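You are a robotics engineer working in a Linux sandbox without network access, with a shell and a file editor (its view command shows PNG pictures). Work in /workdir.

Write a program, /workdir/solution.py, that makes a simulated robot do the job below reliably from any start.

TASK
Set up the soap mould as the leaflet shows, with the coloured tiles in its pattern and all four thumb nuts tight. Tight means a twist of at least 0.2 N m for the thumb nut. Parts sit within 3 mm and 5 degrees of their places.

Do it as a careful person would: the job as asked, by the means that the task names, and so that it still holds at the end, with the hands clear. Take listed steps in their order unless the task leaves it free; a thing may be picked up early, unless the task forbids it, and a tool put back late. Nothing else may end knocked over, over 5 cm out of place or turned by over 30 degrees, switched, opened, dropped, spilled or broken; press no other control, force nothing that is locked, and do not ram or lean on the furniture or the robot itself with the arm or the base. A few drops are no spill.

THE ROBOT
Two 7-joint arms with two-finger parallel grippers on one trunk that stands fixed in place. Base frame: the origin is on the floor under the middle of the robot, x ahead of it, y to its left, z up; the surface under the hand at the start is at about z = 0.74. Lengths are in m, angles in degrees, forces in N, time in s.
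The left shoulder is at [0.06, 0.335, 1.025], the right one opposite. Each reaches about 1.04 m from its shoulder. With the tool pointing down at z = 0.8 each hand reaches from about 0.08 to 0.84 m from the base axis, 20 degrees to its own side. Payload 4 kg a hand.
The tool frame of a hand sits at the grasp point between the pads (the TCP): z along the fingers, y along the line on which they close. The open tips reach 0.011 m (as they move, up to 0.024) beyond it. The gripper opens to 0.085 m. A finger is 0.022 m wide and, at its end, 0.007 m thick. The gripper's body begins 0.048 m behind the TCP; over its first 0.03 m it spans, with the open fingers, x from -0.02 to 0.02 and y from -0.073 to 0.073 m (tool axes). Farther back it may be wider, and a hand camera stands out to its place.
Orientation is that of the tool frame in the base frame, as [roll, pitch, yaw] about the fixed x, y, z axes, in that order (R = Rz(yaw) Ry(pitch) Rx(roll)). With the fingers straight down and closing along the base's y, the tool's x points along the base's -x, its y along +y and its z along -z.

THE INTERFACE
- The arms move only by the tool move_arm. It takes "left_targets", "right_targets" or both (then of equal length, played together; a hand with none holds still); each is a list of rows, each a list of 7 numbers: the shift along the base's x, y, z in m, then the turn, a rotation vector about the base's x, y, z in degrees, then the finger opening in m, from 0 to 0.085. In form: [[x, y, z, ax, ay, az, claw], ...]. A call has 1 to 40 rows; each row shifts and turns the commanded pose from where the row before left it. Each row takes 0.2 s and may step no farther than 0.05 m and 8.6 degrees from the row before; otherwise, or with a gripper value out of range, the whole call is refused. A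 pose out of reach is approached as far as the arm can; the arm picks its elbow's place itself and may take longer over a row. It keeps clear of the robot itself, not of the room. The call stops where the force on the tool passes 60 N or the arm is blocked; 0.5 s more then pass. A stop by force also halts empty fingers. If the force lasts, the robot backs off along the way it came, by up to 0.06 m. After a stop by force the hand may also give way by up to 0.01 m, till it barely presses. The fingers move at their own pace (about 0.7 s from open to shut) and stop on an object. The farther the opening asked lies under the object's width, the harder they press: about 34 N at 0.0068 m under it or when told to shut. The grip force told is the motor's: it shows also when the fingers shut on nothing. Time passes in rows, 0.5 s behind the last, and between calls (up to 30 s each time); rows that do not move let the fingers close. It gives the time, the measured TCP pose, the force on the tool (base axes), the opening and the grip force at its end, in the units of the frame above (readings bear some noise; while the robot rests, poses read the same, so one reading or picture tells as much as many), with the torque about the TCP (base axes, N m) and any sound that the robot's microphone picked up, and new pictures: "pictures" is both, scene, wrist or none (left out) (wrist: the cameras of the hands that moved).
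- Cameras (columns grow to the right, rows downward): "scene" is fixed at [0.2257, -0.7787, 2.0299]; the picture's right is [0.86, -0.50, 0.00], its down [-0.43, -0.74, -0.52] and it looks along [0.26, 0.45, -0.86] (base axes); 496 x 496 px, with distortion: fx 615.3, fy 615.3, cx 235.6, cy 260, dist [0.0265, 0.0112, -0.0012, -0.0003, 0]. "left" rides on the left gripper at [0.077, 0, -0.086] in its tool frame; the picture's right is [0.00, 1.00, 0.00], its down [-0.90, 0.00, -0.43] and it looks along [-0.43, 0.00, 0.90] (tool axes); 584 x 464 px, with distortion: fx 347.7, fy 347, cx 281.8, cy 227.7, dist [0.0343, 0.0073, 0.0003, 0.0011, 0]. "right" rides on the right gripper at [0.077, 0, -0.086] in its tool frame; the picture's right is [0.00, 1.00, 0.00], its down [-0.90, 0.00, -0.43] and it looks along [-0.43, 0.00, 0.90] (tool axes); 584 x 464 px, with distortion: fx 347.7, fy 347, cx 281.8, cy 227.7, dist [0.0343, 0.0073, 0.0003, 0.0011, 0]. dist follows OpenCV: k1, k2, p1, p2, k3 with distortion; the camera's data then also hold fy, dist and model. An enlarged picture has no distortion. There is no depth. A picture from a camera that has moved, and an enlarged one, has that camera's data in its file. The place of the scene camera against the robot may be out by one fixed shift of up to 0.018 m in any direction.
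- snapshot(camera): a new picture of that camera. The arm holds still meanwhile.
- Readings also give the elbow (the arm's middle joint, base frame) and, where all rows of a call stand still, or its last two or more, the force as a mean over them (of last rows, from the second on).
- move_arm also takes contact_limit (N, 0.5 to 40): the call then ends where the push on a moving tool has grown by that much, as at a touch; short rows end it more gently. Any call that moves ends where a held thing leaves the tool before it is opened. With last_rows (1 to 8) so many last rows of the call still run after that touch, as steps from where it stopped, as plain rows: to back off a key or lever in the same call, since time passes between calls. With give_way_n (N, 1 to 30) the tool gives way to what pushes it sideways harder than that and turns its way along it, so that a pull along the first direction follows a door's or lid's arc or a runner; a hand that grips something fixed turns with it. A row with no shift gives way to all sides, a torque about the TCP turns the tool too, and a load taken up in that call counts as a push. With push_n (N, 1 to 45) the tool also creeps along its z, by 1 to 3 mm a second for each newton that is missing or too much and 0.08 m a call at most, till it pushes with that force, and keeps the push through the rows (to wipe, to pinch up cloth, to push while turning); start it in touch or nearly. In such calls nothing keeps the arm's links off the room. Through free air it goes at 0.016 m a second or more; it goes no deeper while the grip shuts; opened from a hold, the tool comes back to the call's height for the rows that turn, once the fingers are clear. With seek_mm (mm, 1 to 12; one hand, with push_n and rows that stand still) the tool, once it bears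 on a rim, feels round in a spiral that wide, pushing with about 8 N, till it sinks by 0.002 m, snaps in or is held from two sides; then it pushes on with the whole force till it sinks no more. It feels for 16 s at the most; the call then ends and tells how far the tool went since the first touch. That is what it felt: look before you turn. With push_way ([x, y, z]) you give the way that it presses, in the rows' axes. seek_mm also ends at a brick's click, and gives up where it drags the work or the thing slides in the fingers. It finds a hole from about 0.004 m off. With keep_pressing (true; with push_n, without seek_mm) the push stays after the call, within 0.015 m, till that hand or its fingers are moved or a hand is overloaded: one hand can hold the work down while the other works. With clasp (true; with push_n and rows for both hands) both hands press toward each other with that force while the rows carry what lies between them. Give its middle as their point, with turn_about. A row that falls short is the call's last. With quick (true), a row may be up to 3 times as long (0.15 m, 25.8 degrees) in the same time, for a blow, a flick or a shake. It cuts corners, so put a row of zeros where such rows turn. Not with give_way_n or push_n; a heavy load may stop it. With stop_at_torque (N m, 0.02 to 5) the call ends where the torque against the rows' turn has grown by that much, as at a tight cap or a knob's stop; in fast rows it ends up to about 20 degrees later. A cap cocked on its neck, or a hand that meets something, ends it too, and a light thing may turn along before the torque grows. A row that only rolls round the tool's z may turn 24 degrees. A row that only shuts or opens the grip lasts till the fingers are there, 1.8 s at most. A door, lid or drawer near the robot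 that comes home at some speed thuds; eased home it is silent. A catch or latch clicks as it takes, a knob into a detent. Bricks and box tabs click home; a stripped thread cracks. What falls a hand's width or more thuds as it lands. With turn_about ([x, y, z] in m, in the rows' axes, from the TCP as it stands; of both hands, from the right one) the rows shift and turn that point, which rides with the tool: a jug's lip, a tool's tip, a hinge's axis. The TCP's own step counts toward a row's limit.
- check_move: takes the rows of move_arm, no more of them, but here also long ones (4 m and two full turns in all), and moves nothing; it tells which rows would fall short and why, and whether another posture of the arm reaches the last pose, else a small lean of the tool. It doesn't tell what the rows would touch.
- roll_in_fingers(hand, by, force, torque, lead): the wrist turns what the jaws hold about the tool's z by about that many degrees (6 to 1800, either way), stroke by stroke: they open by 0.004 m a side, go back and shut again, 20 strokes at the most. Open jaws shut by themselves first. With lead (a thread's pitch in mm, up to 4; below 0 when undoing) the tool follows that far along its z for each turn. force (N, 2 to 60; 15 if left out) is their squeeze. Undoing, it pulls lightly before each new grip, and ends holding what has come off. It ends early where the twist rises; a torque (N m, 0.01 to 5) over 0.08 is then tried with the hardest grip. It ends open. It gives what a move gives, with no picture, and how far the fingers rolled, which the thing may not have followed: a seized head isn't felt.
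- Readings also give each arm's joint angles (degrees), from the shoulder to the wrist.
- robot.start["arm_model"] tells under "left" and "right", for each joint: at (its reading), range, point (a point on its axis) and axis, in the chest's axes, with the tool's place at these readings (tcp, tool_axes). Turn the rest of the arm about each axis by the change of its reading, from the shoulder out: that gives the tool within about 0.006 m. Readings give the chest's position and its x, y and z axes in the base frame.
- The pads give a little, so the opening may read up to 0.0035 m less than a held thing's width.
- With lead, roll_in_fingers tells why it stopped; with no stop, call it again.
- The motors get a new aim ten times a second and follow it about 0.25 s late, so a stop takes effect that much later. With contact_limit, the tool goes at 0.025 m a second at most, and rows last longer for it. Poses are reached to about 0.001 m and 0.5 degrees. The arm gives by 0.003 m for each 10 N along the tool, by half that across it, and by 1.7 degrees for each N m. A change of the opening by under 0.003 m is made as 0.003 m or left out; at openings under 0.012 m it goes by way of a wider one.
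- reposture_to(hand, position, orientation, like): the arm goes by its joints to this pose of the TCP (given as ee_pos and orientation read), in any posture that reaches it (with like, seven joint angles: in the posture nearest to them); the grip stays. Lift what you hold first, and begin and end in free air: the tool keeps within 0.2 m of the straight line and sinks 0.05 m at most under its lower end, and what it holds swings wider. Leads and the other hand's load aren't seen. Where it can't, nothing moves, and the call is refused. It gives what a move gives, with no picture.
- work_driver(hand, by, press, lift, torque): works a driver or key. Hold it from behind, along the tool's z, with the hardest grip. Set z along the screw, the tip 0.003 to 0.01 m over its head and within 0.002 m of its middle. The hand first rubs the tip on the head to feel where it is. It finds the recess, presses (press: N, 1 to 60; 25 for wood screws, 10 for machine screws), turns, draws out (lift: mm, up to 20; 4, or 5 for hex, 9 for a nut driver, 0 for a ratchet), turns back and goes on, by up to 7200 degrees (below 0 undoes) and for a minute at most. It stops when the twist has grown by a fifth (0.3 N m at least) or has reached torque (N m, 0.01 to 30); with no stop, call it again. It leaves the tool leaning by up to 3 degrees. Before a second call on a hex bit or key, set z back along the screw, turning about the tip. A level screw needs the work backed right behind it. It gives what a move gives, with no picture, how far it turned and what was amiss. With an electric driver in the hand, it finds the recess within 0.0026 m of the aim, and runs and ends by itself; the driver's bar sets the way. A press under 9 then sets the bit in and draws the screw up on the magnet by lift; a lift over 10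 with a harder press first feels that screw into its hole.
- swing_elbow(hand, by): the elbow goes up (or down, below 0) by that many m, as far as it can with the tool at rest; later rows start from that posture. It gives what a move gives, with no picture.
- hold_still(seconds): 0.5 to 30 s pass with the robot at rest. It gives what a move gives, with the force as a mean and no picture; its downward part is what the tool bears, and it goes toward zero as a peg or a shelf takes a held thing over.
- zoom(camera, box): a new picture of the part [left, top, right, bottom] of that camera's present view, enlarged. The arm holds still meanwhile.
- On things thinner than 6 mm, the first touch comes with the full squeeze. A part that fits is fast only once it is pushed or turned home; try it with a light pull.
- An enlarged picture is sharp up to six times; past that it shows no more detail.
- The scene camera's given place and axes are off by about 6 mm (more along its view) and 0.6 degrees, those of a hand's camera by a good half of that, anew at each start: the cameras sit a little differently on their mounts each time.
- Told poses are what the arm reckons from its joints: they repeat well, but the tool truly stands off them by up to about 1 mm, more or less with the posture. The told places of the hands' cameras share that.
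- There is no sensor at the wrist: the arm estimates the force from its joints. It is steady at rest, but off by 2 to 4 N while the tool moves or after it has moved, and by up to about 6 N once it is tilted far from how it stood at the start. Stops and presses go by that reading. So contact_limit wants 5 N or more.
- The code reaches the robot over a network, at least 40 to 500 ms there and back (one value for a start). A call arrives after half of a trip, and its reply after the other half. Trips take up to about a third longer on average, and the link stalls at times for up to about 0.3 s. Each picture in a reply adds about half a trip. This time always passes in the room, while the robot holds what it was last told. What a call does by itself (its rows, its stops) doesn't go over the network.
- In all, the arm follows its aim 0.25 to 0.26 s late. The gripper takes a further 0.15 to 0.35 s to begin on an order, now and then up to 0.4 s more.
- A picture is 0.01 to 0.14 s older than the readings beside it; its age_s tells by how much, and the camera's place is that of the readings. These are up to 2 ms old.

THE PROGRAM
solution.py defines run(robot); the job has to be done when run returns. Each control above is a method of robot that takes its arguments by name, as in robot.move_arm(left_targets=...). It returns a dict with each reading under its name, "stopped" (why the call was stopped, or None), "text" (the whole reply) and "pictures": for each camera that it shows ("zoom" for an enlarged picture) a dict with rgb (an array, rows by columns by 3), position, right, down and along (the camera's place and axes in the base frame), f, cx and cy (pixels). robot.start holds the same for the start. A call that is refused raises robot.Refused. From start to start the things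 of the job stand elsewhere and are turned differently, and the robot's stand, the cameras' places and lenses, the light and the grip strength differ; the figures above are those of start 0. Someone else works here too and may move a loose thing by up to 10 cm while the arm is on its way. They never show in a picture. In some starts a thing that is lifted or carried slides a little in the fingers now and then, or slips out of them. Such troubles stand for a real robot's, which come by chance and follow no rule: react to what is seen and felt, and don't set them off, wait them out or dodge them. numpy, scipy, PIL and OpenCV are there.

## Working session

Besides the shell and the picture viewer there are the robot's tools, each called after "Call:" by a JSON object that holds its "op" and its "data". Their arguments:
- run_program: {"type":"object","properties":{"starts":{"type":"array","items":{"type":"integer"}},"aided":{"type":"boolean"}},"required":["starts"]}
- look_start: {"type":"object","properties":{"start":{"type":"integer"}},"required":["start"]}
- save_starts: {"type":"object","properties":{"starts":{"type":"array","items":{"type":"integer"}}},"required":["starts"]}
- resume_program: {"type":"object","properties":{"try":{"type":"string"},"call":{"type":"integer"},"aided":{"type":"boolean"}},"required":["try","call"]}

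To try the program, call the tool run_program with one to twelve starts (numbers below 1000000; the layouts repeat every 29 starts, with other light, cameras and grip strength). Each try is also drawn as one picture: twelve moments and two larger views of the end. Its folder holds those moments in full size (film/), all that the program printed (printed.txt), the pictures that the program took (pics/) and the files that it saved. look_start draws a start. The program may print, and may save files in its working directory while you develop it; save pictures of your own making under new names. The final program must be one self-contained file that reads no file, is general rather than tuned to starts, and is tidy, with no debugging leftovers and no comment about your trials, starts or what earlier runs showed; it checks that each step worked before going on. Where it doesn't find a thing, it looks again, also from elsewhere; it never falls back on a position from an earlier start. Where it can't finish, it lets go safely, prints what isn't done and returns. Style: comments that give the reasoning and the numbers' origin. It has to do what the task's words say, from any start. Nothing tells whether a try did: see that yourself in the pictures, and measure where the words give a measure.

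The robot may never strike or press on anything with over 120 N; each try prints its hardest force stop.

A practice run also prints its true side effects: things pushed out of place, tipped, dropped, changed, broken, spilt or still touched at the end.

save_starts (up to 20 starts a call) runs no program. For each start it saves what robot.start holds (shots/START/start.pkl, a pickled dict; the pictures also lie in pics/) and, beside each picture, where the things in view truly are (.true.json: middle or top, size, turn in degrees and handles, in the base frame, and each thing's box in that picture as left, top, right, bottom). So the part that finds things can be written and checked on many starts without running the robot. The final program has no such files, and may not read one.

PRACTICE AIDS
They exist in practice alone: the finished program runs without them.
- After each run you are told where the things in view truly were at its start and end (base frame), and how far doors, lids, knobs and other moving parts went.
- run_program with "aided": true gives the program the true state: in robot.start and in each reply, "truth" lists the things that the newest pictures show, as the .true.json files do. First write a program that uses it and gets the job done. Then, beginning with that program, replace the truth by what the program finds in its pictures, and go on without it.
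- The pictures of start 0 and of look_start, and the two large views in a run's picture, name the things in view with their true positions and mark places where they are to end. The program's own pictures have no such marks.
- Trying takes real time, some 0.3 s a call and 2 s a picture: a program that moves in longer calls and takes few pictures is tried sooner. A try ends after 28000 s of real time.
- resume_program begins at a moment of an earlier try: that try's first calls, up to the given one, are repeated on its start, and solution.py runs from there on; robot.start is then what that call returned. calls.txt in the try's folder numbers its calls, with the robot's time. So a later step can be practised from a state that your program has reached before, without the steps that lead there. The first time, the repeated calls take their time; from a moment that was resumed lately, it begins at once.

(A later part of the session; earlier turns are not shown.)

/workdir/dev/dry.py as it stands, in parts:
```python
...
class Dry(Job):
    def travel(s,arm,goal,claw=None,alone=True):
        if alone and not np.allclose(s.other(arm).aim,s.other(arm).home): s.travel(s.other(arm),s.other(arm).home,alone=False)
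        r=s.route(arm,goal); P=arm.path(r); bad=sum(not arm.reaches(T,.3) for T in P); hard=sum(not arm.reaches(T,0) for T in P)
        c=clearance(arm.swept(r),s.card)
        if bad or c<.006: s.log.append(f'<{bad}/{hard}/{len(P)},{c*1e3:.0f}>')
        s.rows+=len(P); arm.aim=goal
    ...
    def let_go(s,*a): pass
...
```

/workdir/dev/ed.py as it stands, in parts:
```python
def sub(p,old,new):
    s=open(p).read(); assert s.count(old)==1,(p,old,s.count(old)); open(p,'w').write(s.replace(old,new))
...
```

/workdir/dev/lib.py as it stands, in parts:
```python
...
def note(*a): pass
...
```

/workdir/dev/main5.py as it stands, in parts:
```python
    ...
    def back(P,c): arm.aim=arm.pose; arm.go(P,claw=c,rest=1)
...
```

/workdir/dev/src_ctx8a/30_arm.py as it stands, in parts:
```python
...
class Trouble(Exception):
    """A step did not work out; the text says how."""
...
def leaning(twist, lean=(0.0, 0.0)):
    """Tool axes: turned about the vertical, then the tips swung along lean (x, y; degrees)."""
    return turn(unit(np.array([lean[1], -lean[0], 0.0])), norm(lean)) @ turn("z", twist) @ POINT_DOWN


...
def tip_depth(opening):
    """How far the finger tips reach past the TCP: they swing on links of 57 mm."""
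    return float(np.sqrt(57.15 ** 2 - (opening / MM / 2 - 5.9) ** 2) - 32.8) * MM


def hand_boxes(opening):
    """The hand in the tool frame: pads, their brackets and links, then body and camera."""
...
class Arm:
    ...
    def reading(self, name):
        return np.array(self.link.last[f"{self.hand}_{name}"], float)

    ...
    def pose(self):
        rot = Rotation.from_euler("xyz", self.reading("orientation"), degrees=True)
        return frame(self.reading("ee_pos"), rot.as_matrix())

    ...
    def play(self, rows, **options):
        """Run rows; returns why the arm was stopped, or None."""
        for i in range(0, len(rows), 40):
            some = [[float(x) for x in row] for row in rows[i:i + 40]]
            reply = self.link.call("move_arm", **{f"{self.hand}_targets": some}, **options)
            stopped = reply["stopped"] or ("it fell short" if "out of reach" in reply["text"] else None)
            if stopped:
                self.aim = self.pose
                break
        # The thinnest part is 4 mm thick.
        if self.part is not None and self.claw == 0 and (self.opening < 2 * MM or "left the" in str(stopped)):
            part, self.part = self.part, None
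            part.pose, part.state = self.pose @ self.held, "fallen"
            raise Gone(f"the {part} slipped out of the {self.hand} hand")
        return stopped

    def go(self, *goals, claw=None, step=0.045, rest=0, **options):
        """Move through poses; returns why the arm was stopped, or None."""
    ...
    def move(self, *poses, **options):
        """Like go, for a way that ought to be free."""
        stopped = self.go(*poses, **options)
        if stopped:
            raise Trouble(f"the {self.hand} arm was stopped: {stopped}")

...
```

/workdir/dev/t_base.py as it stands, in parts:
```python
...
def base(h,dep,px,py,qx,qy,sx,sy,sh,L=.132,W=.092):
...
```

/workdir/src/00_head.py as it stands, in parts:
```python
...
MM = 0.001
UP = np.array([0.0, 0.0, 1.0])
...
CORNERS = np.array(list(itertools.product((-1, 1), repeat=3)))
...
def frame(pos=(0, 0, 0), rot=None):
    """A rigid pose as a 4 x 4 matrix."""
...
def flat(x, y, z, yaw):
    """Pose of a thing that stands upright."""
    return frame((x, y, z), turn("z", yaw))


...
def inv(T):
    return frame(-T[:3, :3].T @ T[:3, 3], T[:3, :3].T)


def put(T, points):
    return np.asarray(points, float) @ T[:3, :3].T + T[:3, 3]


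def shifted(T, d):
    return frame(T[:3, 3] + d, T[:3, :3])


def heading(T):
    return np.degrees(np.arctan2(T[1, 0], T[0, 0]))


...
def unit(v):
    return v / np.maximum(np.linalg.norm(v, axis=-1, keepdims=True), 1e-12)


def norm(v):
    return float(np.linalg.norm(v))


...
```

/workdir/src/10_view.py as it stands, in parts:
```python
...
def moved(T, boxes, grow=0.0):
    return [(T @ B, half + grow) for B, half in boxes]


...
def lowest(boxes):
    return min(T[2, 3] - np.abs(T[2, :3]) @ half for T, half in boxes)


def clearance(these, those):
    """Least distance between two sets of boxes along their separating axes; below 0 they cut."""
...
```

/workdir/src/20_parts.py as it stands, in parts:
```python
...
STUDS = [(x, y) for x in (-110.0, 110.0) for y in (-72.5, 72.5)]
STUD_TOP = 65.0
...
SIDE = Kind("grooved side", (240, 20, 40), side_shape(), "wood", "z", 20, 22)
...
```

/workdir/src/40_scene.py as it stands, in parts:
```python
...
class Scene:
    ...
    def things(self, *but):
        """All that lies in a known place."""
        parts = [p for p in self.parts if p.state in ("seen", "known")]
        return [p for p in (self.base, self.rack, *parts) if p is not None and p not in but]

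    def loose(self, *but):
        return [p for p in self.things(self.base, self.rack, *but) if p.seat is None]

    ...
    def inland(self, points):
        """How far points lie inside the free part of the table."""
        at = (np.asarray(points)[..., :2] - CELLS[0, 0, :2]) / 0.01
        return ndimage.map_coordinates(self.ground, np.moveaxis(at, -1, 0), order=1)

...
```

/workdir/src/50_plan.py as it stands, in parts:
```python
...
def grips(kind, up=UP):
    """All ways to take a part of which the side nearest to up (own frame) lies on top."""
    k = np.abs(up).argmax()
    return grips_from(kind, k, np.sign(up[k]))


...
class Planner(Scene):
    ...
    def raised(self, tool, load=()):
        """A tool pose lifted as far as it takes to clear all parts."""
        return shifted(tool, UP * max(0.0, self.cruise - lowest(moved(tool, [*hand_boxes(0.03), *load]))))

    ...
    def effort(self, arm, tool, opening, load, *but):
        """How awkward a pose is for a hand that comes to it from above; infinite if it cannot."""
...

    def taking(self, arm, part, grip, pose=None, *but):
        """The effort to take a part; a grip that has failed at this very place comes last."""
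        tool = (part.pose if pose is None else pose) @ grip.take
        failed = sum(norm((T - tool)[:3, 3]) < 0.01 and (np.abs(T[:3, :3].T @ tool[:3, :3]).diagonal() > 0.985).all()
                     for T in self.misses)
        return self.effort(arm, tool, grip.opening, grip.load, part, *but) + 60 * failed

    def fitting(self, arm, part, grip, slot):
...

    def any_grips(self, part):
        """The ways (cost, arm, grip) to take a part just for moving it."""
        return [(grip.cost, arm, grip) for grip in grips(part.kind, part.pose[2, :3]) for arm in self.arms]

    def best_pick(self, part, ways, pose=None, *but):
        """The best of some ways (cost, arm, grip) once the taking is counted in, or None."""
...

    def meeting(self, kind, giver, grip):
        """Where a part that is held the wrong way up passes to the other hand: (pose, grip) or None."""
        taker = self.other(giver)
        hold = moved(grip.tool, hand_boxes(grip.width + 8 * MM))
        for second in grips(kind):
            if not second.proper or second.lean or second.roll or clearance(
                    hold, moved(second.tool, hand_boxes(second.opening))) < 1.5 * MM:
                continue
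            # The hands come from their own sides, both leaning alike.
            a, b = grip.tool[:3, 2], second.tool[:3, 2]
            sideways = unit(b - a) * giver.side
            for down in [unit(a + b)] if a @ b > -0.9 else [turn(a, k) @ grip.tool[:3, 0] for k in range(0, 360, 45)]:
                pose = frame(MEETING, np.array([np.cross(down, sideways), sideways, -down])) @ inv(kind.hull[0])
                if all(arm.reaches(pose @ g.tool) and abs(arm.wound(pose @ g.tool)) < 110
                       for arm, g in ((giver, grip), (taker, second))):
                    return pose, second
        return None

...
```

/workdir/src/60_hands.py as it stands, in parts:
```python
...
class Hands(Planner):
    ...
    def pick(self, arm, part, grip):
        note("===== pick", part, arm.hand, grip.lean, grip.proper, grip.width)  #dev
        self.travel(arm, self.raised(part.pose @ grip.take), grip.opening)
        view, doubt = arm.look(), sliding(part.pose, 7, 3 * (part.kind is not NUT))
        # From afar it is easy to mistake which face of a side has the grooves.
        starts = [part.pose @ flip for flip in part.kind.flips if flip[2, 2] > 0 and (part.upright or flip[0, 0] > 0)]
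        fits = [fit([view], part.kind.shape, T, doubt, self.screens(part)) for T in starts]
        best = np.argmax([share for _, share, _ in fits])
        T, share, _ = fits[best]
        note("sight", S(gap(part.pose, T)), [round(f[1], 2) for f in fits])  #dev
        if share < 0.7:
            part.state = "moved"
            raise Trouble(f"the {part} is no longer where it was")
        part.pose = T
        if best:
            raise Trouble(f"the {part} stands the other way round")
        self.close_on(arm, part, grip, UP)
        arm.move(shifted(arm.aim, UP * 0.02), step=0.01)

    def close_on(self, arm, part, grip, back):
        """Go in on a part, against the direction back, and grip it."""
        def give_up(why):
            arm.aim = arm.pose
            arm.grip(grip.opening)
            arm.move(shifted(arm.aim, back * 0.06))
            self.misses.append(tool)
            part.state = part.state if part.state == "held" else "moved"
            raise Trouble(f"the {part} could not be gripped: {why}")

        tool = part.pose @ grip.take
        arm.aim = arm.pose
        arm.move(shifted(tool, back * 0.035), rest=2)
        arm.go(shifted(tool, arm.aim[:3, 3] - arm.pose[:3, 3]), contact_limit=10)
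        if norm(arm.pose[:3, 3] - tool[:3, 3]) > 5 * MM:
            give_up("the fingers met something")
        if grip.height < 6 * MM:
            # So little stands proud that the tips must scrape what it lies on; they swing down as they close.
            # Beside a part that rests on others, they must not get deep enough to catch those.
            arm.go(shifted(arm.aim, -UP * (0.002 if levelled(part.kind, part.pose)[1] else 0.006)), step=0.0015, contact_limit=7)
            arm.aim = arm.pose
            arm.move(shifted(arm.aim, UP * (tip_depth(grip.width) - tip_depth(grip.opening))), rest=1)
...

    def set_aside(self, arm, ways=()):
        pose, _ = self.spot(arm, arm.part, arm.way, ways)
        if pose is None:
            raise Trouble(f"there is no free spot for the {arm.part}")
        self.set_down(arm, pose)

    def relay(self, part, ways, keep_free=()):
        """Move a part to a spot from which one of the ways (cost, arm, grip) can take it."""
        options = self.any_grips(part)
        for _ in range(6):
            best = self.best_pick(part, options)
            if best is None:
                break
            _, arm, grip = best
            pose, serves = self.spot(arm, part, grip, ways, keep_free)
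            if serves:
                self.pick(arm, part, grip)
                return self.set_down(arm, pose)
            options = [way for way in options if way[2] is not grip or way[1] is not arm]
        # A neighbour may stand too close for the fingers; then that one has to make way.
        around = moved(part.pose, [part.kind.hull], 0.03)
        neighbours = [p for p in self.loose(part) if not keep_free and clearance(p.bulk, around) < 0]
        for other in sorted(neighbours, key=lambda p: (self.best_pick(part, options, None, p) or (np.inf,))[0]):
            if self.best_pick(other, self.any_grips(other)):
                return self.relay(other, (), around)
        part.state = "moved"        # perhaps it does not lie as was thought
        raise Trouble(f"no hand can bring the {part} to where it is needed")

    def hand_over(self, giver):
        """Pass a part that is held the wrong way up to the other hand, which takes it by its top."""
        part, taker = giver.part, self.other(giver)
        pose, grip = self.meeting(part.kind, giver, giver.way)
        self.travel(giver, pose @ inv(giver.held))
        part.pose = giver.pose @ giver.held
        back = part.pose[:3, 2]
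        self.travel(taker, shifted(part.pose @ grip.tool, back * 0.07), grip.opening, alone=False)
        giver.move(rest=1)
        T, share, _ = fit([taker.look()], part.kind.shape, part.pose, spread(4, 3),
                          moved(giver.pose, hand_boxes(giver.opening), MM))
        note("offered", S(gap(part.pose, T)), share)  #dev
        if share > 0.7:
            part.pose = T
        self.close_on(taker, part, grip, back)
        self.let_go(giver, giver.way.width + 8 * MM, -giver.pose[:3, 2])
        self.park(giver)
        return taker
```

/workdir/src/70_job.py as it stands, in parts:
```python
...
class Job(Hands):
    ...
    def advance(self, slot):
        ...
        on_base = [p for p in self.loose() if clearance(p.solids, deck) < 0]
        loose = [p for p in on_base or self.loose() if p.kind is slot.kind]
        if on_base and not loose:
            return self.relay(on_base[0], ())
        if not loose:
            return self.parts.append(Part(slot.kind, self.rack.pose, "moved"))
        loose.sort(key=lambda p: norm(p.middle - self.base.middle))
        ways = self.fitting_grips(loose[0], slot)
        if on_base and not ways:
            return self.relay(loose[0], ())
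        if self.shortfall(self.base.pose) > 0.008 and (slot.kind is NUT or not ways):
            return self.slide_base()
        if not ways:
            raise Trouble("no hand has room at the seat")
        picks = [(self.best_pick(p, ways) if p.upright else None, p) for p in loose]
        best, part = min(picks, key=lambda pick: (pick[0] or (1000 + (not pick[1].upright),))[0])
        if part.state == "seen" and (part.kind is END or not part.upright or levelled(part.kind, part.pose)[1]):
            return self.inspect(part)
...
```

```bash
cd /workdir/dev && ./lg 025_92 185 225 200 | grep -v "flips" | head -70; cat st.py; cat pv.py | head -30
```

```text
185 t=406.0 {left: 1, contact_limit: 10} -> [0.4231, 0.4372, 0.7825] [180.0, 0.0, 81.5] F[0.2, -0.3, 0.5] w0.0339 g0.1  
186 t=407.4 {left: 1} -> [0.4232, 0.4372, 0.7824] [179.9, 0.0, 81.6] F[0.2, -0.3, 0.6] w0.0199 g23.9 
   # grip 0.0199 [0.26, -0.24, -0.2, -0.1, 0.0, -0.05]
187 t=408.9 {left: 3} -> [0.4237, 0.4369, 0.8028] [179.9, 0.0, 81.5] F[1.0, 0.6, -1.1] w0.0199 g24.2  
188 t=413.1 {left: 15} -> [0.5498, 0.1264, 0.8773] [180.0, -0.2, -3.7] F[-0.5, -0.4, -0.2] w0.0199 g24.3  
189 t=414.6 {left: 1} -> [0.5497, 0.1268, 0.8772] [180.0, -0.2, -3.7] F[-0.5, -0.5, 1.0] w0.0325 g0.0 
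190 t=416.3 {left: 1} -> [0.5497, 0.1267, 0.8771] [180.0, -0.2, -3.7] F[-0.5, -0.5, 0.9] w0.0 g18.9 
   # ===== DROP grooved side 1.0261 [0.55, 0.13, 0.85] [-0.26, -69.94, 114.7]
   # TROUBLE dropped
191 t=420.9 {left: 18} -> [0.5213, 0.1757, 1.0104] [179.9, 0.3, 119.9] F[0.2, 0.7, 0.1] w0.0851 g0.0 
192 t=420.9 snapshot {camera: left} -> [0.5213, 0.1757, 1.0104] [179.9, 0.3, 119.9] F[0.2, 0.7, 0.1] w0.0851 g0.0 
193 t=427.0 {left: 23} -> [0.5325, 0.1263, 1.0147] [-178.0, -15.3, -30.4] F[0.7, 1.5, 0.8] w0.0851 g0.1 
194 t=427.0 snapshot {camera: left} -> [0.5325, 0.1263, 1.0147] [-178.0, -15.3, -30.4] F[0.7, 1.5, 0.8] w0.0851 g0.1 
195 t=432.4 {left: 19} -> [0.5004, 0.0991, 1.0098] [-180.0, 0.1, -149.9] F[0.1, 0.5, 0.0] w0.0851 g0.0 
196 t=433.8 swing_elbow {hand: left, by: 0.3} -> [0.5003, 0.0991, 1.0099] [-180.0, 0.1, -149.9] F[0.2, 0.7, -0.3] w0.0851 g0.2  {left hand out of reach, approached as far as the arm can: row 1}
   # elbow [10.0, 30.4, -29.8, 76.6, 15.1, 76.8, 110.1] [28.23, 27.59, 0.0, 76.87, 0.09, 75.49, 121.64]
197 t=433.8 snapshot {camera: left} -> [0.5003, 0.0991, 1.0099] [-180.0, 0.1, -149.9] F[0.2, 0.7, -0.3] w0.0851 g0.2 
   #   found grooved side 0.82 0.9651 [0.55, 0.13, 0.79]
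198 t=437.4 {left: 4} -> [0.5022, 0.1339, 0.9647] [-167.8, 9.0, -148.8] F[0.3, 1.0, 1.1] w0.0851 g0.1 
199 t=438.9 swing_elbow {hand: left, by: 0.3} -> [0.5022, 0.1336, 0.9647] [-167.8, 9.0, -148.9] F[0.7, 1.1, 1.0] w0.0851 g0.0  {left hand out of reach, approached as far as the arm can: row 1}
   # elbow [0.6, 21.7, -31.6, 101.4, 17.9, 45.9, 109.9] [24.78, 18.67, 0.0, 101.94, 0.66, 44.27, 124.67]
200 t=438.9 snapshot {camera: left} -> [0.5022, 0.1336, 0.9647] [-167.8, 9.0, -148.9] F[0.7, 1.1, 1.0] w0.0851 g0.0 
201 t=443.9 {left: 17} -> [0.5263, 0.1332, 0.9704] [-178.3, -14.9, -30.5] F[1.1, 1.0, 0.9] w0.0851 g0.1 
202 t=443.9 snapshot {camera: left} -> [0.5263, 0.1332, 0.9704] [-178.3, -14.9, -30.5] F[1.1, 1.0, 0.9] w0.0851 g0.1 
203 t=449.1 {left: 18} -> [0.5134, 0.1549, 0.9666] [166.5, 5.8, 89.3] F[1.1, 0.6, 0.1] w0.0851 g0.1 
204 t=450.3 swing_elbow {hand: left, by: 0.3} -> [0.5134, 0.1549, 0.9666] [166.5, 5.8, 89.2] F[1.1, 0.6, 0.2] w0.0851 g0.1  {left hand out of reach, approached as far as the arm can: row 1}
   # elbow [39.4, 19.5, 25.2, 101.9, -13.7, 46.4, -98.1] [21.29, 19.01, 0.0, 100.9, -0.83, 45.43, -110.67]
205 t=450.3 snapshot {camera: left} -> [0.5134, 0.1549, 0.9666] [166.5, 5.8, 89.2] F[1.1, 0.6, 0.2] w0.0851 g0.1 
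   # inspect grooved side [0.15, 0.51, 0.62, 0.31, -0.22, 0.04] 0.9868 [0.0819, -0.0776, 0.9936, 0.7955]
   # inspect grooved side [-0.0, -0.0, -0.0, -0.0, 0.0, 0.0] 0.9883 [0.0819, -0.0776, 0.9936, 0.7955]
   # ===== pick grooved side left 0 True 0.02
206 t=456.5 {left: 17} -> [0.554, 0.1225, 0.8602] [-175.4, 4.7, -3.1] F[1.0, -0.3, 0.6] w0.0344 g0.1 
207 t=456.5 snapshot {camera: left} -> [0.554, 0.1225, 0.8602] [-175.4, 4.7, -3.1] F[1.0, -0.3, 0.6] w0.0344 g0.1 
   # sight [-0.02, -0.32, -0.0, -0.0, 0.0, 0.01] [0.97, 0.76]
208 t=458.8 {left: 3} -> [0.5522, 0.1226, 0.8723] [-175.4, 4.6, -3.1] F[0.1, -0.6, -0.5] w0.0344 g0.0 
209 t=461.0 {left: 1, contact_limit: 10} -> [0.5531, 0.123, 0.8382] [-175.6, 4.6, -3.5] F[-0.6, -0.6, 1.6] w0.0344 g0.0  
210 t=462.8 {left: 1} -> [0.5531, 0.123, 0.8381] [-175.7, 4.6, -3.5] F[-0.6, -0.7, 1.6] w0.0199 g24.1 
   # grip 0.0199 [-0.01, -0.32, -0.58, -0.15, 0.11, 0.15]
211 t=464.3 {left: 3} -> [0.5509, 0.1218, 0.8514] [-175.1, 5.0, -3.7] F[-1.2, -1.8, -13.7] w0.0199 g24.6  
212 t=466.0 {left: 4} -> [0.5503, 0.1283, 0.8843] [-179.7, -0.1, -4.1] F[-0.7, 2.2, -10.3] w0.0224 g23.9 
213 t=466.0 snapshot {camera: left} -> [0.5503, 0.1283, 0.8843] [-179.7, -0.1, -4.1] F[-0.7, 2.2, -10.3] w0.0224 g23.9 
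   # base [1.94, 2.93, 1.4, 0.0, 0.0, 1.02] 0.3904 1150
   # TROUBLE the base is no longer where it was
   # set down grooved side [0.48, 0.28, 0.74] 120.0
214 t=469.8 {left: 10} -> [0.4849, 0.2822, 0.8814] [-179.9, -0.3, -58.7] F[4.3, 4.1, -5.8] w0.0216 g23.5 
215 t=471.1 {left: 2} -> [0.4846, 0.2862, 0.8145] [179.9, -0.2, -58.4] F[-0.6, 9.8, 3.5] w0.0221 g24.0  
216 t=472.9 {left: 11, contact_limit: 8} -> [0.4891, 0.2892, 0.8152] [-179.3, -0.5, -57.8] F[2.1, 3.5, -1.9] w0.0204 g23.4 stopped in row 4 (left hand): the force on the tool changed by as much as was
   # touch [-3.41, -12.48, -32.42, 0.71, 0.49, -2.2]
217 t=474.9 {left: 1} -> [0.4893, 0.2892, 0.815] [-179.2, -0.6, -57.6] F[0.2, 0.7, 0.4] w0.0344 g0.1 
218 t=476.5 {left: 3} -> [0.4846, 0.2874, 0.8702] [180.0, -0.2, -58.5] F[0.7, 1.1, -0.3] w0.0344 g0.1  
219 t=476.5 snapshot {camera: left} -> [0.4846, 0.2874, 0.8702] [180.0, -0.2, -58.5] F[0.7, 1.1, -0.3] w0.0344 g0.1 
   # stands [-0.48, 7.09, 0.0, 0.0, 0.0, 4.13] 0.5145
220 t=481.0 {left: 14} -> [0.4889, 0.025, 1.0352] [-179.9, 0.0, -150.0] F[0.7, -0.3, 0.5] w0.0851 g0.2 
221 t=483.0 swing_elbow {hand: left, by: 0.3} -> [0.4896, 0.0244, 1.036] [-179.9, 0.0, -150.0] F[0.5, -0.3, 0.3] w0.0848 g0.1  {left hand out of reach, approached as far as the arm can: row 1}
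   # elbow [28.3, 31.5, -12.9, 66.5, 6.7, 82.6, 109.8] [35.84, 31.17, 0.0, 66.04, -0.04, 82.7, 114.16]
222 t=483.0 snapshot {camera: left} -> [0.4896, 0.0244, 1.036] [-179.9, 0.0, -150.0] F[0.5, -0.3, 0.3] w0.0848 g0.1 
223 t=488.4 {left: 19} -> [0.5317, 0.0641, 1.0417] [179.8, -15.1, -29.8] F[-0.7, 0.1, 0.7] w0.0848 g0.1 
224 t=488.4 snapshot {camera: left} -> [0.5317, 0.0641, 1.0417] [179.8, -15.1, -29.8] F[-0.7, 0.1, 0.7] w0.0848 g0.1 
225 t=493.8 {left: 19} -> [0.5443, 0.12, 1.0356] [-180.0, 0.3, 90.0] F[1.3, 0.3, 1.2] w0.0848 g0.0 
import lib
from lib import *
class _Rb:
    def __init__(s,d): s.start=pickle.load(open(d+'/start.pkl','rb'))
def rdir(r): return glob.glob(f'/workdir/runs/{r.replace("_","_start")}*')[0]
def state(r,n):
    d=rdir(r); f=max(f for f in glob.glob(d+'/state*.pkl') if int(f[-8:-4])<=n); link=Link(_Rb(d))
    class U(pickle.Unpickler):
        def persistent_load(s,p):
            if p[0]=='l': return link
            if p[0]=='c': return getattr(lib,p[1].replace('Dropper','Job'))
            return [k for k in (BASE,RACK,SIDE,END,SHORT,LONG,NUT,*TILES.values()) if k.name==p[1]][0]
    return U(open(f,'rb')).load()
def pic(r,n,job):
    f=f'{rdir(r)}/p{n:04d}.pkl'; h=pickle.load(open(f,'rb'))['hand']; a=job.arms[h=='right']
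    v=load(f,a.mount); v.table=a.table; return v
def save(ims,cols=2,names=None,scale=1): mont(ims,'/workdir/dev/v/a.png',cols,names or ['']*len(ims),scale)
# pv.py run:n1,n2 run:a-b ... : montage of saved pictures
from lib import *
ims=[];names=[]
for arg in sys.argv[1:]:
    r,a=arg.split(':'); d=glob.glob(f'/workdir/runs/{r.replace("_","_start")}*')[0]
    fs=sorted(glob.glob(d+'/p*.pkl'))
    if '-' in a: lo,hi=map(int,a.split('-')); fs=[f for f in fs if lo<=int(f[-8:-4])<=hi]
    else: fs=[f for f in fs if str(int(f[-8:-4])) in a.split(',')]
    ims+=[cv2.imdecode(pickle.load(open(f,'rb'))['png'],1) for f in fs]; names+=[r+':'+f[-8:-4] for f in fs]
mont(ims,'/workdir/dev/v/a.png',3 if len(ims)<7 else 4,names,scale=1 if len(ims)<4 else .75)
```

```bash
cd /workdir/dev && python pv.py 026_80:316-329; ls v
```

```text
a.png
b.png
d1.txt
d2.txt
l1.txt
l2.txt
s1.txt
s2.txt
```

View /workdir/dev/v/a.png

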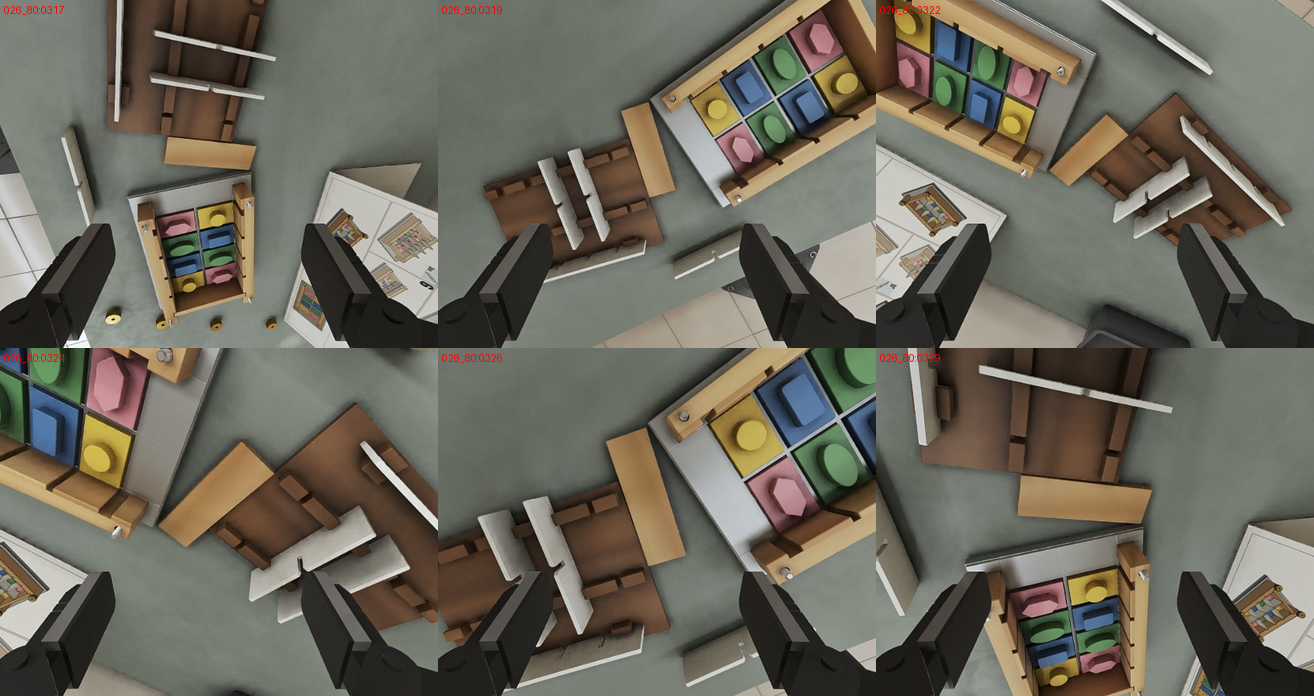

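```bash
cd /workdir/dev && for s in 103 107; do n=$(awk '/^[0-9]/{n=$1} /not between/{print n; exit}' ../runs/026_start$s/calls.log); echo == $s $n; ./lg 026_$s $((n-9)) $((n+22)) 170 | grep -v "flips\|elbow\|snapshot" | head -48; done
```

```text
== 103 24
   # calibrate 1.0 [-1.07, 1.37, -2.23, 0.43, 0.3, 0.66] [-0.019999999552965164, -0.07999999821186066, 4.889999866485596]
16 t=34.0 {right: 18} -> [0.6204, -0.1, 1.0802] [179.8, 30.0, 179.9] F[1.9, 1.3, 0.8] w0.0852 g0.1 
   # card 0.9
   #   found base 0.8888 0.9908 [0.68, 0.13, 0.74]
   #   found rack 0.8182 0.9684 [0.71, 0.37, 0.74]
   #   rack [[0.97, 0.98, 0.98, 0.98], [0.86, 0.62, 0.53, 0.75]]
   #   found grooved side 0.8493 0.9853 [0.54, 0.42, 0.74]
   #   found grooved side 0.7576 0.971 [0.49, 0.52, 0.74]
   #   found end board 0.8799 0.9963 [0.67, 0.59, 0.74]
   #   found end board 0.8456 1.0 [0.74, 0.49, 0.74]
   #   found pink tile 0.9056 0.9589 [0.49, -0.3, 0.74]
   #   found yellow tile 0.9069 0.9891 [0.87, -0.14, 0.74]
   #   found green tile 0.8882 0.9851 [0.69, -0.22, 0.74]
   #   found blue tile 0.9161 0.9968 [0.57, -0.1, 0.74]
   #   found pink tile 0.9074 0.9382 [0.8, -0.38, 0.74]
   #   found yellow tile 0.9076 0.9764 [0.62, -0.44, 0.74]
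   #   found green tile 0.8889 0.9805 [0.49, -0.21, 0.74]
   #   found blue tile 0.8873 0.9968 [0.72, -0.04, 0.74]
   #   found thumb nut 0.9324 1.0 [0.51, -0.1, 0.74]
   #   found thumb nut 0.9203 1.0 [0.78, -0.33, 0.74]
   #   found thumb nut 0.9027 1.0 [0.61, -0.27, 0.74]
   #   found thumb nut 0.9019 1.0 [0.8, -0.03, 0.74]
   # checkpoint 17
   # ===== pick yellow tile right 12 True 0.024
18 t=48.1 {right: 31} -> [0.6161, -0.4415, 0.8601] [-179.9, -11.8, -25.9] F[0.3, 0.7, 0.6] w0.0379 g0.0 
   # sight [0.62, -0.28, 0.0, 0.0, 0.0, 0.11] [0.95]
20 t=50.0 {right: 4} -> [0.616, -0.4407, 0.8087] [-179.9, -11.8, -25.9] F[0.5, 0.9, -0.1] w0.0379 g0.1 
21 t=52.1 {right: 1, contact_limit: 10} -> [0.616, -0.4412, 0.7742] [-179.9, -11.8, -25.9] F[0.5, 2.4, 1.3] w0.0379 g0.0  
22 t=53.7 {right: 1} -> [0.616, -0.441, 0.7746] [179.8, -12.2, -25.8] F[0.7, 1.8, 0.3] w0.0 g26.8 
   # grip 0.0 [0.14, 0.17, -0.5, -0.22, 0.2, 0.11]
23 t=55.7 {right: 1} -> [0.616, -0.4411, 0.7746] [179.8, -12.2, -25.8] F[0.7, 1.9, 0.3] w0.0379 g0.0 
24 t=56.9 {right: 2} -> [0.6164, -0.4404, 0.8345] [179.8, -12.2, -25.8] F[0.0, 1.2, -0.6] w0.0379 g0.0  
   # TROUBLE the yellow tile could not be gripped: it is not between the fingers
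25 t=57.9 {right: 1} -> [0.6166, -0.4403, 0.8613] [179.8, -12.3, -25.8] F[0.9, 0.8, 0.0] w0.0379 g0.1  
26 t=61.6 {right: 15} -> [0.5216, -0.4774, 0.9962] [-165.7, 5.1, -119.3] F[-0.2, 0.9, -0.3] w0.0852 g0.0 
29 t=67.7 {right: 18} -> [0.6033, -0.4284, 1.0148] [177.0, -14.9, 0.3] F[-0.1, 0.4, 0.3] w0.0852 g0.1 
31 t=71.8 {right: 14} -> [0.5491, -0.3723, 0.9986] [165.5, 3.0, 89.7] F[0.0, 1.3, -0.6] w0.0852 g0.0 
   #   located yellow tile 2.83 [0.68, -0.51, 0.74] [0.0, 0.0, 1.0] 5
33 t=75.8 {right: 6} -> [0.6432, -0.4802, 0.8999] [165.3, 3.8, 89.7] F[0.5, 0.8, 0.4] w0.0852 g0.0 
35 t=80.6 {right: 18} -> [0.6539, -0.5008, 0.9046] [-175.8, -14.4, -30.6] F[-0.1, 1.1, -0.5] w0.0852 g0.0 
37 t=85.3 {right: 18} -> [0.6321, -0.501, 0.8983] [-169.5, 10.7, -149.0] F[0.0, 1.3, 0.0] w0.0852 g0.1 
   #   located yellow tile 2.82 [0.68, -0.5, 0.74] [0.0, 0.0, 1.0] 3
   # inspect yellow tile [0.47, -0.08, 0.0, -0.0, -0.0, -179.93]
   # ===== pick yellow tile right 12 True 0.024
40 t=93.7 {right: 18} -> [0.6798, -0.5034, 0.86] [-179.9, -12.3, -27.9] F[-0.8, 0.9, 0.6] w0.0384 g0.1 
   # sight [-0.21, -0.09, 0.0, 0.0, 0.0, -0.0] [0.96]
42 t=95.7 {right: 4} -> [0.68, -0.5048, 0.8093] [-180.0, -11.9, -27.6] F[0.3, 1.1, 0.4] w0.0384 g0.0 
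43 t=97.8 {right: 1, contact_limit: 10} -> [0.6801, -0.5038, 0.7742] [-180.0, -11.9, -27.6] F[0.6, 1.3, 0.1] w0.0384 g0.0  
== 107 101
   #   located pink tile 2.58 [0.45, 0.0, 0.74] [-0.0, -0.0, 1.0] 3
   # inspect pink tile [-0.09, 0.04, 0.0, -0.0, -0.0, -0.15]
   # ===== pick pink tile right 0 True 0.02
94 t=191.2 {left: 18} -> [0.4495, 0.6, 0.9992] [-179.7, 0.0, -59.8] F[1.0, -1.0, -0.7] w0.0851 g0.1 
95 t=195.1 {right: 16} -> [0.6977, -0.1605, 0.8574] [180.0, -0.2, -2.7] F[0.6, -2.0, -0.3] w0.034 g0.0 
   # sight [0.03, 0.8, 0.0, 0.0, 0.0, 0.05] [0.97]
97 t=196.9 {right: 4} -> [0.6984, -0.1621, 0.8079] [179.8, 0.0, -3.2] F[0.5, -1.6, -0.2] w0.034 g0.0 
98 t=199.0 {right: 1, contact_limit: 10} -> [0.6974, -0.1618, 0.7728] [179.8, 0.0, -3.2] F[0.1, -1.3, 0.2] w0.034 g0.1  
99 t=200.7 {right: 1} -> [0.6974, -0.1619, 0.773] [179.8, 0.0, -3.2] F[0.2, -1.4, 0.3] w0.0 g23.1 
   # grip 0.0 [-0.35, 0.23, -0.3, -0.2, -0.0, 0.38]
100 t=202.2 {right: 1} -> [0.6974, -0.1619, 0.773] [179.8, 0.0, -3.2] F[0.2, -1.3, 0.2] w0.034 g0.0 
101 t=203.3 {right: 2} -> [0.6975, -0.1616, 0.8328] [179.8, 0.0, -3.2] F[-0.5, -1.6, -1.2] w0.034 g0.1  
   # TROUBLE the pink tile could not be gripped: it is not between the fingers
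102 t=204.2 {right: 1} -> [0.6975, -0.1615, 0.8582] [179.8, 0.0, -3.2] F[1.3, -1.4, -2.1] w0.034 g0.0  
103 t=207.9 {right: 15} -> [0.6312, -0.2358, 0.9974] [-165.3, 3.7, -89.3] F[0.9, -2.3, 0.3] w0.0851 g0.1 
105 t=212.5 {right: 18} -> [0.6767, -0.1528, 1.0147] [176.0, -14.4, 30.5] F[1.0, -2.1, -0.3] w0.0851 g0.0 
107 t=217.1 {right: 18} -> [0.5837, -0.1509, 0.9913] [169.4, 10.6, 148.9] F[-0.3, -2.1, -0.2] w0.0851 g0.1 
   #   located pink tile 2.54 [0.78, -0.18, 0.74] [0.0, 0.0, 1.0] 5
110 t=222.1 {right: 6} -> [0.7335, -0.175, 0.9004] [165.5, 4.6, 119.6] F[1.0, -2.6, 1.0] w0.0851 g0.1 
112 t=226.7 {right: 18} -> [0.7539, -0.1878, 0.9049] [-176.9, -14.7, -0.4] F[0.6, -1.9, 0.2] w0.0851 g0.1 
114 t=231.3 {right: 18} -> [0.7336, -0.1992, 0.8989] [-168.8, 10.0, -118.9] F[0.3, -2.2, 0.5] w0.0851 g0.1 
   #   located pink tile 2.71 [0.78, -0.18, 0.74] [0.0, 0.0, 1.0] 3
   # inspect pink tile [-0.36, 0.0, 0.0, -0.0, -0.0, -179.84]
   # ===== pick pink tile right 12 True 0.02
117 t=239.3 {right: 18} -> [0.7774, -0.1788, 0.8601] [-179.8, -11.8, -3.7] F[0.9, -1.3, 1.0] w0.0336 g0.1 
   # sight [0.0, 0.21, 0.0, 0.0, 0.0, 0.07] [0.96]
119 t=241.2 {right: 4} -> [0.7784, -0.1788, 0.8093] [179.9, -12.3, -3.7] F[0.3, -1.1, 0.2] w0.0336 g0.0 
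120 t=243.2 {right: 1, contact_limit: 10} -> [0.7783, -0.1788, 0.7737] [179.9, -12.3, -3.7] F[-0.4, -2.5, 0.1] w0.0336 g0.1  
121 t=244.5 {right: 1} -> [0.7784, -0.1789, 0.7742] [179.9, -12.3, -3.7] F[-0.3, -2.5, 0.2] w0.02 g28.8 
   # grip 0.02 [0.16, 0.08, 0.09, -0.13, 0.3, 0.13]
122 t=246.0 {right: 3} -> [0.7789, -0.1782, 0.7947] [179.9, -12.3, -3.7] F[0.6, -2.3, -1.7] w0.02 g28.6  
123 t=249.9 {right: 16} -> [0.501, 0.0735, 0.8686] [-179.7, -12.0, 41.2] F[0.5, -1.5, -1.3] w0.02 g29.1 
```

```bash
cd /workdir && cp -r src dev/src_ctx9a && cd dev && cat ed.py && python - <<'E'
from ed import *
sub(A,'''        """Run rows; returns why the arm was stopped, or None."""
        for i in''','''        """Run rows; returns why the arm was stopped, or None."""
        stopped = None
        for i in''')

sub(H,'''        self.close_on(arm, part, grip, UP)
        arm.move(shifted(arm.aim, UP * 0.02), step=0.01)
''','''        self.close_on(arm, part, grip, UP)
        if self.snag(part) is not None:
            # Askew on a stud, a side jams like a drawer. It is set level about its higher end first.
            end = frame((np.copysign(STUDS[0][0] * MM, part.pose[2, 0]), 0, 0))
            level = flat(*(part.pose @ end)[:3, 3], heading(part.pose)) @ inv(end)
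            arm.move(level @ inv(arm.held), step=0.003)
            note("levelled", arm.reading("contact_force"))  #dev
        self.lift(arm)

    def lift(self, arm):
        """Raise the held part clear of what it lay on; if the base comes up with it, put it back."""
        start, part = arm.aim, arm.part
        for _ in range(3):
            arm.move(shifted(arm.aim, UP * 0.02), step=0.01)
            # No part weighs 1.5 N, the base with its tiles weighs 10, and the reading is off by up to 6.
            if arm.reading("contact_force")[2] < -8:
                arm.go(start, step=0.005, contact_limit=20)
                self.misses.append(start)
                self.let_go(arm, arm.way.opening)
                part.state, self.base.state = "fallen", "moved"
                raise Trouble(f"the {part} is stuck in the mould")
            if clearance(moved(arm.pose, arm.load), self.base.bulk) > 0:
                break
''')
sub(H,'''    def set_aside(self, arm, ways=()):
        pose, _''','''    def set_aside(self, arm, ways=()):
        self.lift(arm)
        pose, _''')
sub(H,'''        # A neighbour may stand too close for the fingers; then that one has to make way.
''','''        if shove := self.best_shove(part, ways or self.any_grips(part)):
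            return self.shove(part, *shove)
        # A neighbour may stand too close for the fingers; then that one has to make way.
''')
sub(H,'''    def hand_over(self, giver):''','''    def shove(self, part, arm, tool, shift):
        """Push a part along with the shut fingers."""
        note("===== shove", part, arm.hand, shift)  #dev
        self.travel(arm, self.raised(tool), 0.0)
        arm.move(shifted(tool, UP * 0.035), rest=1)
        # The tips feel for the ground, so as to pass 1 mm over it and not over the part.
        arm.go(shifted(tool, -UP * 0.004), step=0.003, contact_limit=7)
        arm.move(shifted(arm.aim, UP * 0.003))
        arm.go(shifted(arm.aim, shift), step=0.005, contact_limit=10)
        arm.move(shifted(arm.aim, -unit(shift) * 0.005), self.raised(shifted(arm.aim, -unit(shift) * 0.005)))
        self.misses.append(tool)
        part.pose, part.state = shifted(part.pose, shift), "fallen"

    def hand_over(self, giver):''')

sub(P,'''    def taking(self, arm, part, grip, pose=None, *but):
        """The effort to take a part; a grip that has failed at this very place comes last."""
        tool = (part.pose if pose is None else pose) @ grip.take
        failed = sum(norm((T - tool)[:3, 3]) < 0.01 and (np.abs(T[:3, :3].T @ tool[:3, :3]).diagonal() > 0.985).all()
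                     for T in self.misses)
        return self.effort(arm, tool, grip.opening, grip.load, part, *but) + 60 * failed
''','''    def failures(self, tool):
        """How often a hand has come to nothing at this very pose."""
        return sum(norm((T - tool)[:3, 3]) < 0.01 and (np.abs(T[:3, :3].T @ tool[:3, :3]).diagonal() > 0.985).all()
                   for T in self.misses)

    def taking(self, arm, part, grip, pose=None, *but):
        """The effort to take a part; a grip that has failed there comes last."""
        tool = (part.pose if pose is None else pose) @ grip.take
        return self.effort(arm, tool, grip.opening, grip.load, part, *but) + 60 * self.failures(tool)
''')
sub(P,'''    def any_grips(self, part):
        """The ways (cost, arm, grip) to take a part just for moving it."""
        return [(grip.cost, arm, grip) for grip in grips(part.kind, part.pose[2, :3]) for arm in self.arms]
''','''    def snag(self, part):
        """Where along its length a stud sticks deepest in a part that is not in its seat, or None."""
        tips = put(inv(part.pose) @ self.base.pose, np.array([(x, y, STUD_TOP) for x, y in STUDS]) * MM)
        inside = [(z, x) for x, y, z in tips if part.kind is SIDE and z > 0 and np.hypot(abs(x) - 0.11, y) < 0.01]
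        return max(inside)[1] if inside else None

    def any_grips(self, part):
        """The ways (cost, arm, grip) to take a part just for moving it; it is drawn off a stud from close by."""
        snag = self.snag(part)
        return [(grip.cost + (0 if snag is None else 1500 * abs(grip.tool[0, 3] - 0.7 * snag)), arm, grip)
                for grip in grips(part.kind, part.pose[2, :3]) for arm in self.arms]
''')
sub(P,'''    def meeting(self, kind, giver, grip):''','''    def best_shove(self, part, ways):
        """How to push a part out of a tight place so that one of the ways takes it: (arm, tool, shift) or None."""
        (T, half), = hull = moved(part.pose, [part.kind.hull])
        others = [*self.card, *(b for p in self.things(part) for b in p.solids)]
        for length, k, sign in itertools.product((0.025, 0.05, 0.1), np.flatnonzero(np.abs(T[2, :3]) < 0.5), (1, -1)):
            way = sign * unit(T[:3, k] * (1, 1, 0))
            # What the part lies against or on will guide it.
            swept = [(shifted(T, way * d), half) for d in np.linspace(0, length, 6)]
            if (clearance(swept, others) < -3 * MM or self.inland(put(swept[-1][0], CORNERS * half)).min() < 0.03
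                    or not self.best_pick(part, ways, shifted(part.pose, way * length))):
                continue
            behind = frame(T[:3, 3] - way * (half[k] + 0.016), np.c_[way, np.cross(UP, way), UP])
            for lean, arm, twist in itertools.product((0, 20, 40), self.arms, (90, -90, 0, 180)):
                rot = leaning(heading(behind) + twist, unit((T[:3, 3] - arm.shoulder)[:2]) * lean)
                tool = frame(behind[:3, 3] - rot[:, 2] * tip_depth(0), rot)
                tool = shifted(tool, UP * (lowest(hull) + MM - lowest(moved(tool, hand_boxes(0)))))
                if (not self.failures(tool) and clearance(moved(tool, hand_boxes(0)), hull) > 2 * MM and all(
                        self.effort(arm, shifted(tool, way * d), 0, (), part) < np.inf for d in (0, length / 2, length))):
                    return arm, tool, way * (length + 0.008)
        return None

    def meeting(self, kind, giver, grip):''')
sub(J,'''        if on_base and not ways:
            return self.relay(loose[0], ())''','''        if on_base and (not ways or self.snag(loose[0]) is not None):
            return self.relay(loose[0], ())''')
E
cat drops.py dry2.py | head -90
```

```text
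def sub(p,old,new):
    s=open(p).read(); assert s.count(old)==1,(p,old,s.count(old)); open(p,'w').write(s.replace(old,new))
def span(p,a,b,new):
    s=open(p).read(); i=s.index(a); j=s.index(b,i); open(p,'w').write(s[:i]+new+s[j:])
A,J,P,H,SC,PA,V,F,HD=['/workdir/src/'+f+'.py' for f in '30_arm 70_job 50_plan 60_hands 40_scene 20_parts 10_view 15_find 00_head'.split()]
from st import *
import re
KINDS={k.name:k for k in KIT}
def events():
    out=[]
    for d in sorted(glob.glob('/workdir/runs/02[45]_*')+glob.glob('/workdir/runs/02[6-9]_*')):
        r=os.path.basename(d).replace('start',''); n=0; ev=None; pickat=None
        for l in open(d+'/calls.log'):
            if l[0].isdigit():
                n=int(l.split()[0]); last=l
                if ev and 'snapshot' in l and len(ev['pics'])<3: ev['pics'].append(n)
                continue
            if 'checkpoint' in l: first=None
            if '===== pick' in l: kind=[k for k in KINDS if k in l][0]
            if '# grip' in l:
                pickat=np.array(eval(re.search(r'-> (\[[^]]*\])',last).group(1)))
                if first is None: first=pickat
            if 'TROUBLE dropped' in l or 'slipped out' in l:
                ev=dict(run=r,n=n,kind=kind,pick=first,at=np.array(eval(re.search(r'-> (\[[^]]*\])',last).group(1))),pics=[],nat='slipped' in l); out.append(ev)
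    return out
def setup(e):
    job=state(e['run'],e['n']); k=KINDS[e['kind']]
    part=min((p for p in job.parts if p.kind is k and p.seat is None),key=lambda p:norm((p.middle-e['pick'])[:2]))
    part.state='fallen'; part.pose=frame(e['at'])
    return job,part,[pic(e['run'],n,job) for n in e['pics']]
if __name__=='__main__':
    E=events()
    for i,e in enumerate(E): print(i,e['run'],e['n'],e['kind'],'NAT'*e['nat'],e['at'].round(2) if e['nat'] else '',round(norm((e['at']-e['pick'])[:2]),2) if e['nat'] else '',end=' | ')
from dry import *
import drops
E=drops.events()
Slot.tries=0
for i in map(int,sys.argv[1:]):
    job,part,views=drops.setup(E[i])
    for p,(T,s) in zip((job.base,job.rack,*job.parts),pickle.load(open(f'cache/after{i}.pkl','rb'))): p.pose,p.state=T,'known'
    job.__class__=Dry; job.log=[]; job.rows=0; job.misses=[]
    for a in job.arms: a.aim=a.home; a.part=None
    t=time.time(); slot=[s for s in job.slots if not s.done][0]
    try:
        for sl in [s for s in job.slots if not s.done and s.kind is slot.kind]:
            for _ in range(8):
                job.advance(sl)
                if sl.done: break
            else: job.log.append('LOOP')
    except Trouble as e: job.log.append(f'!!{e}')
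    print(i,part,f'{time.time()-t:.0f}s',*job.log,flush=True)
```

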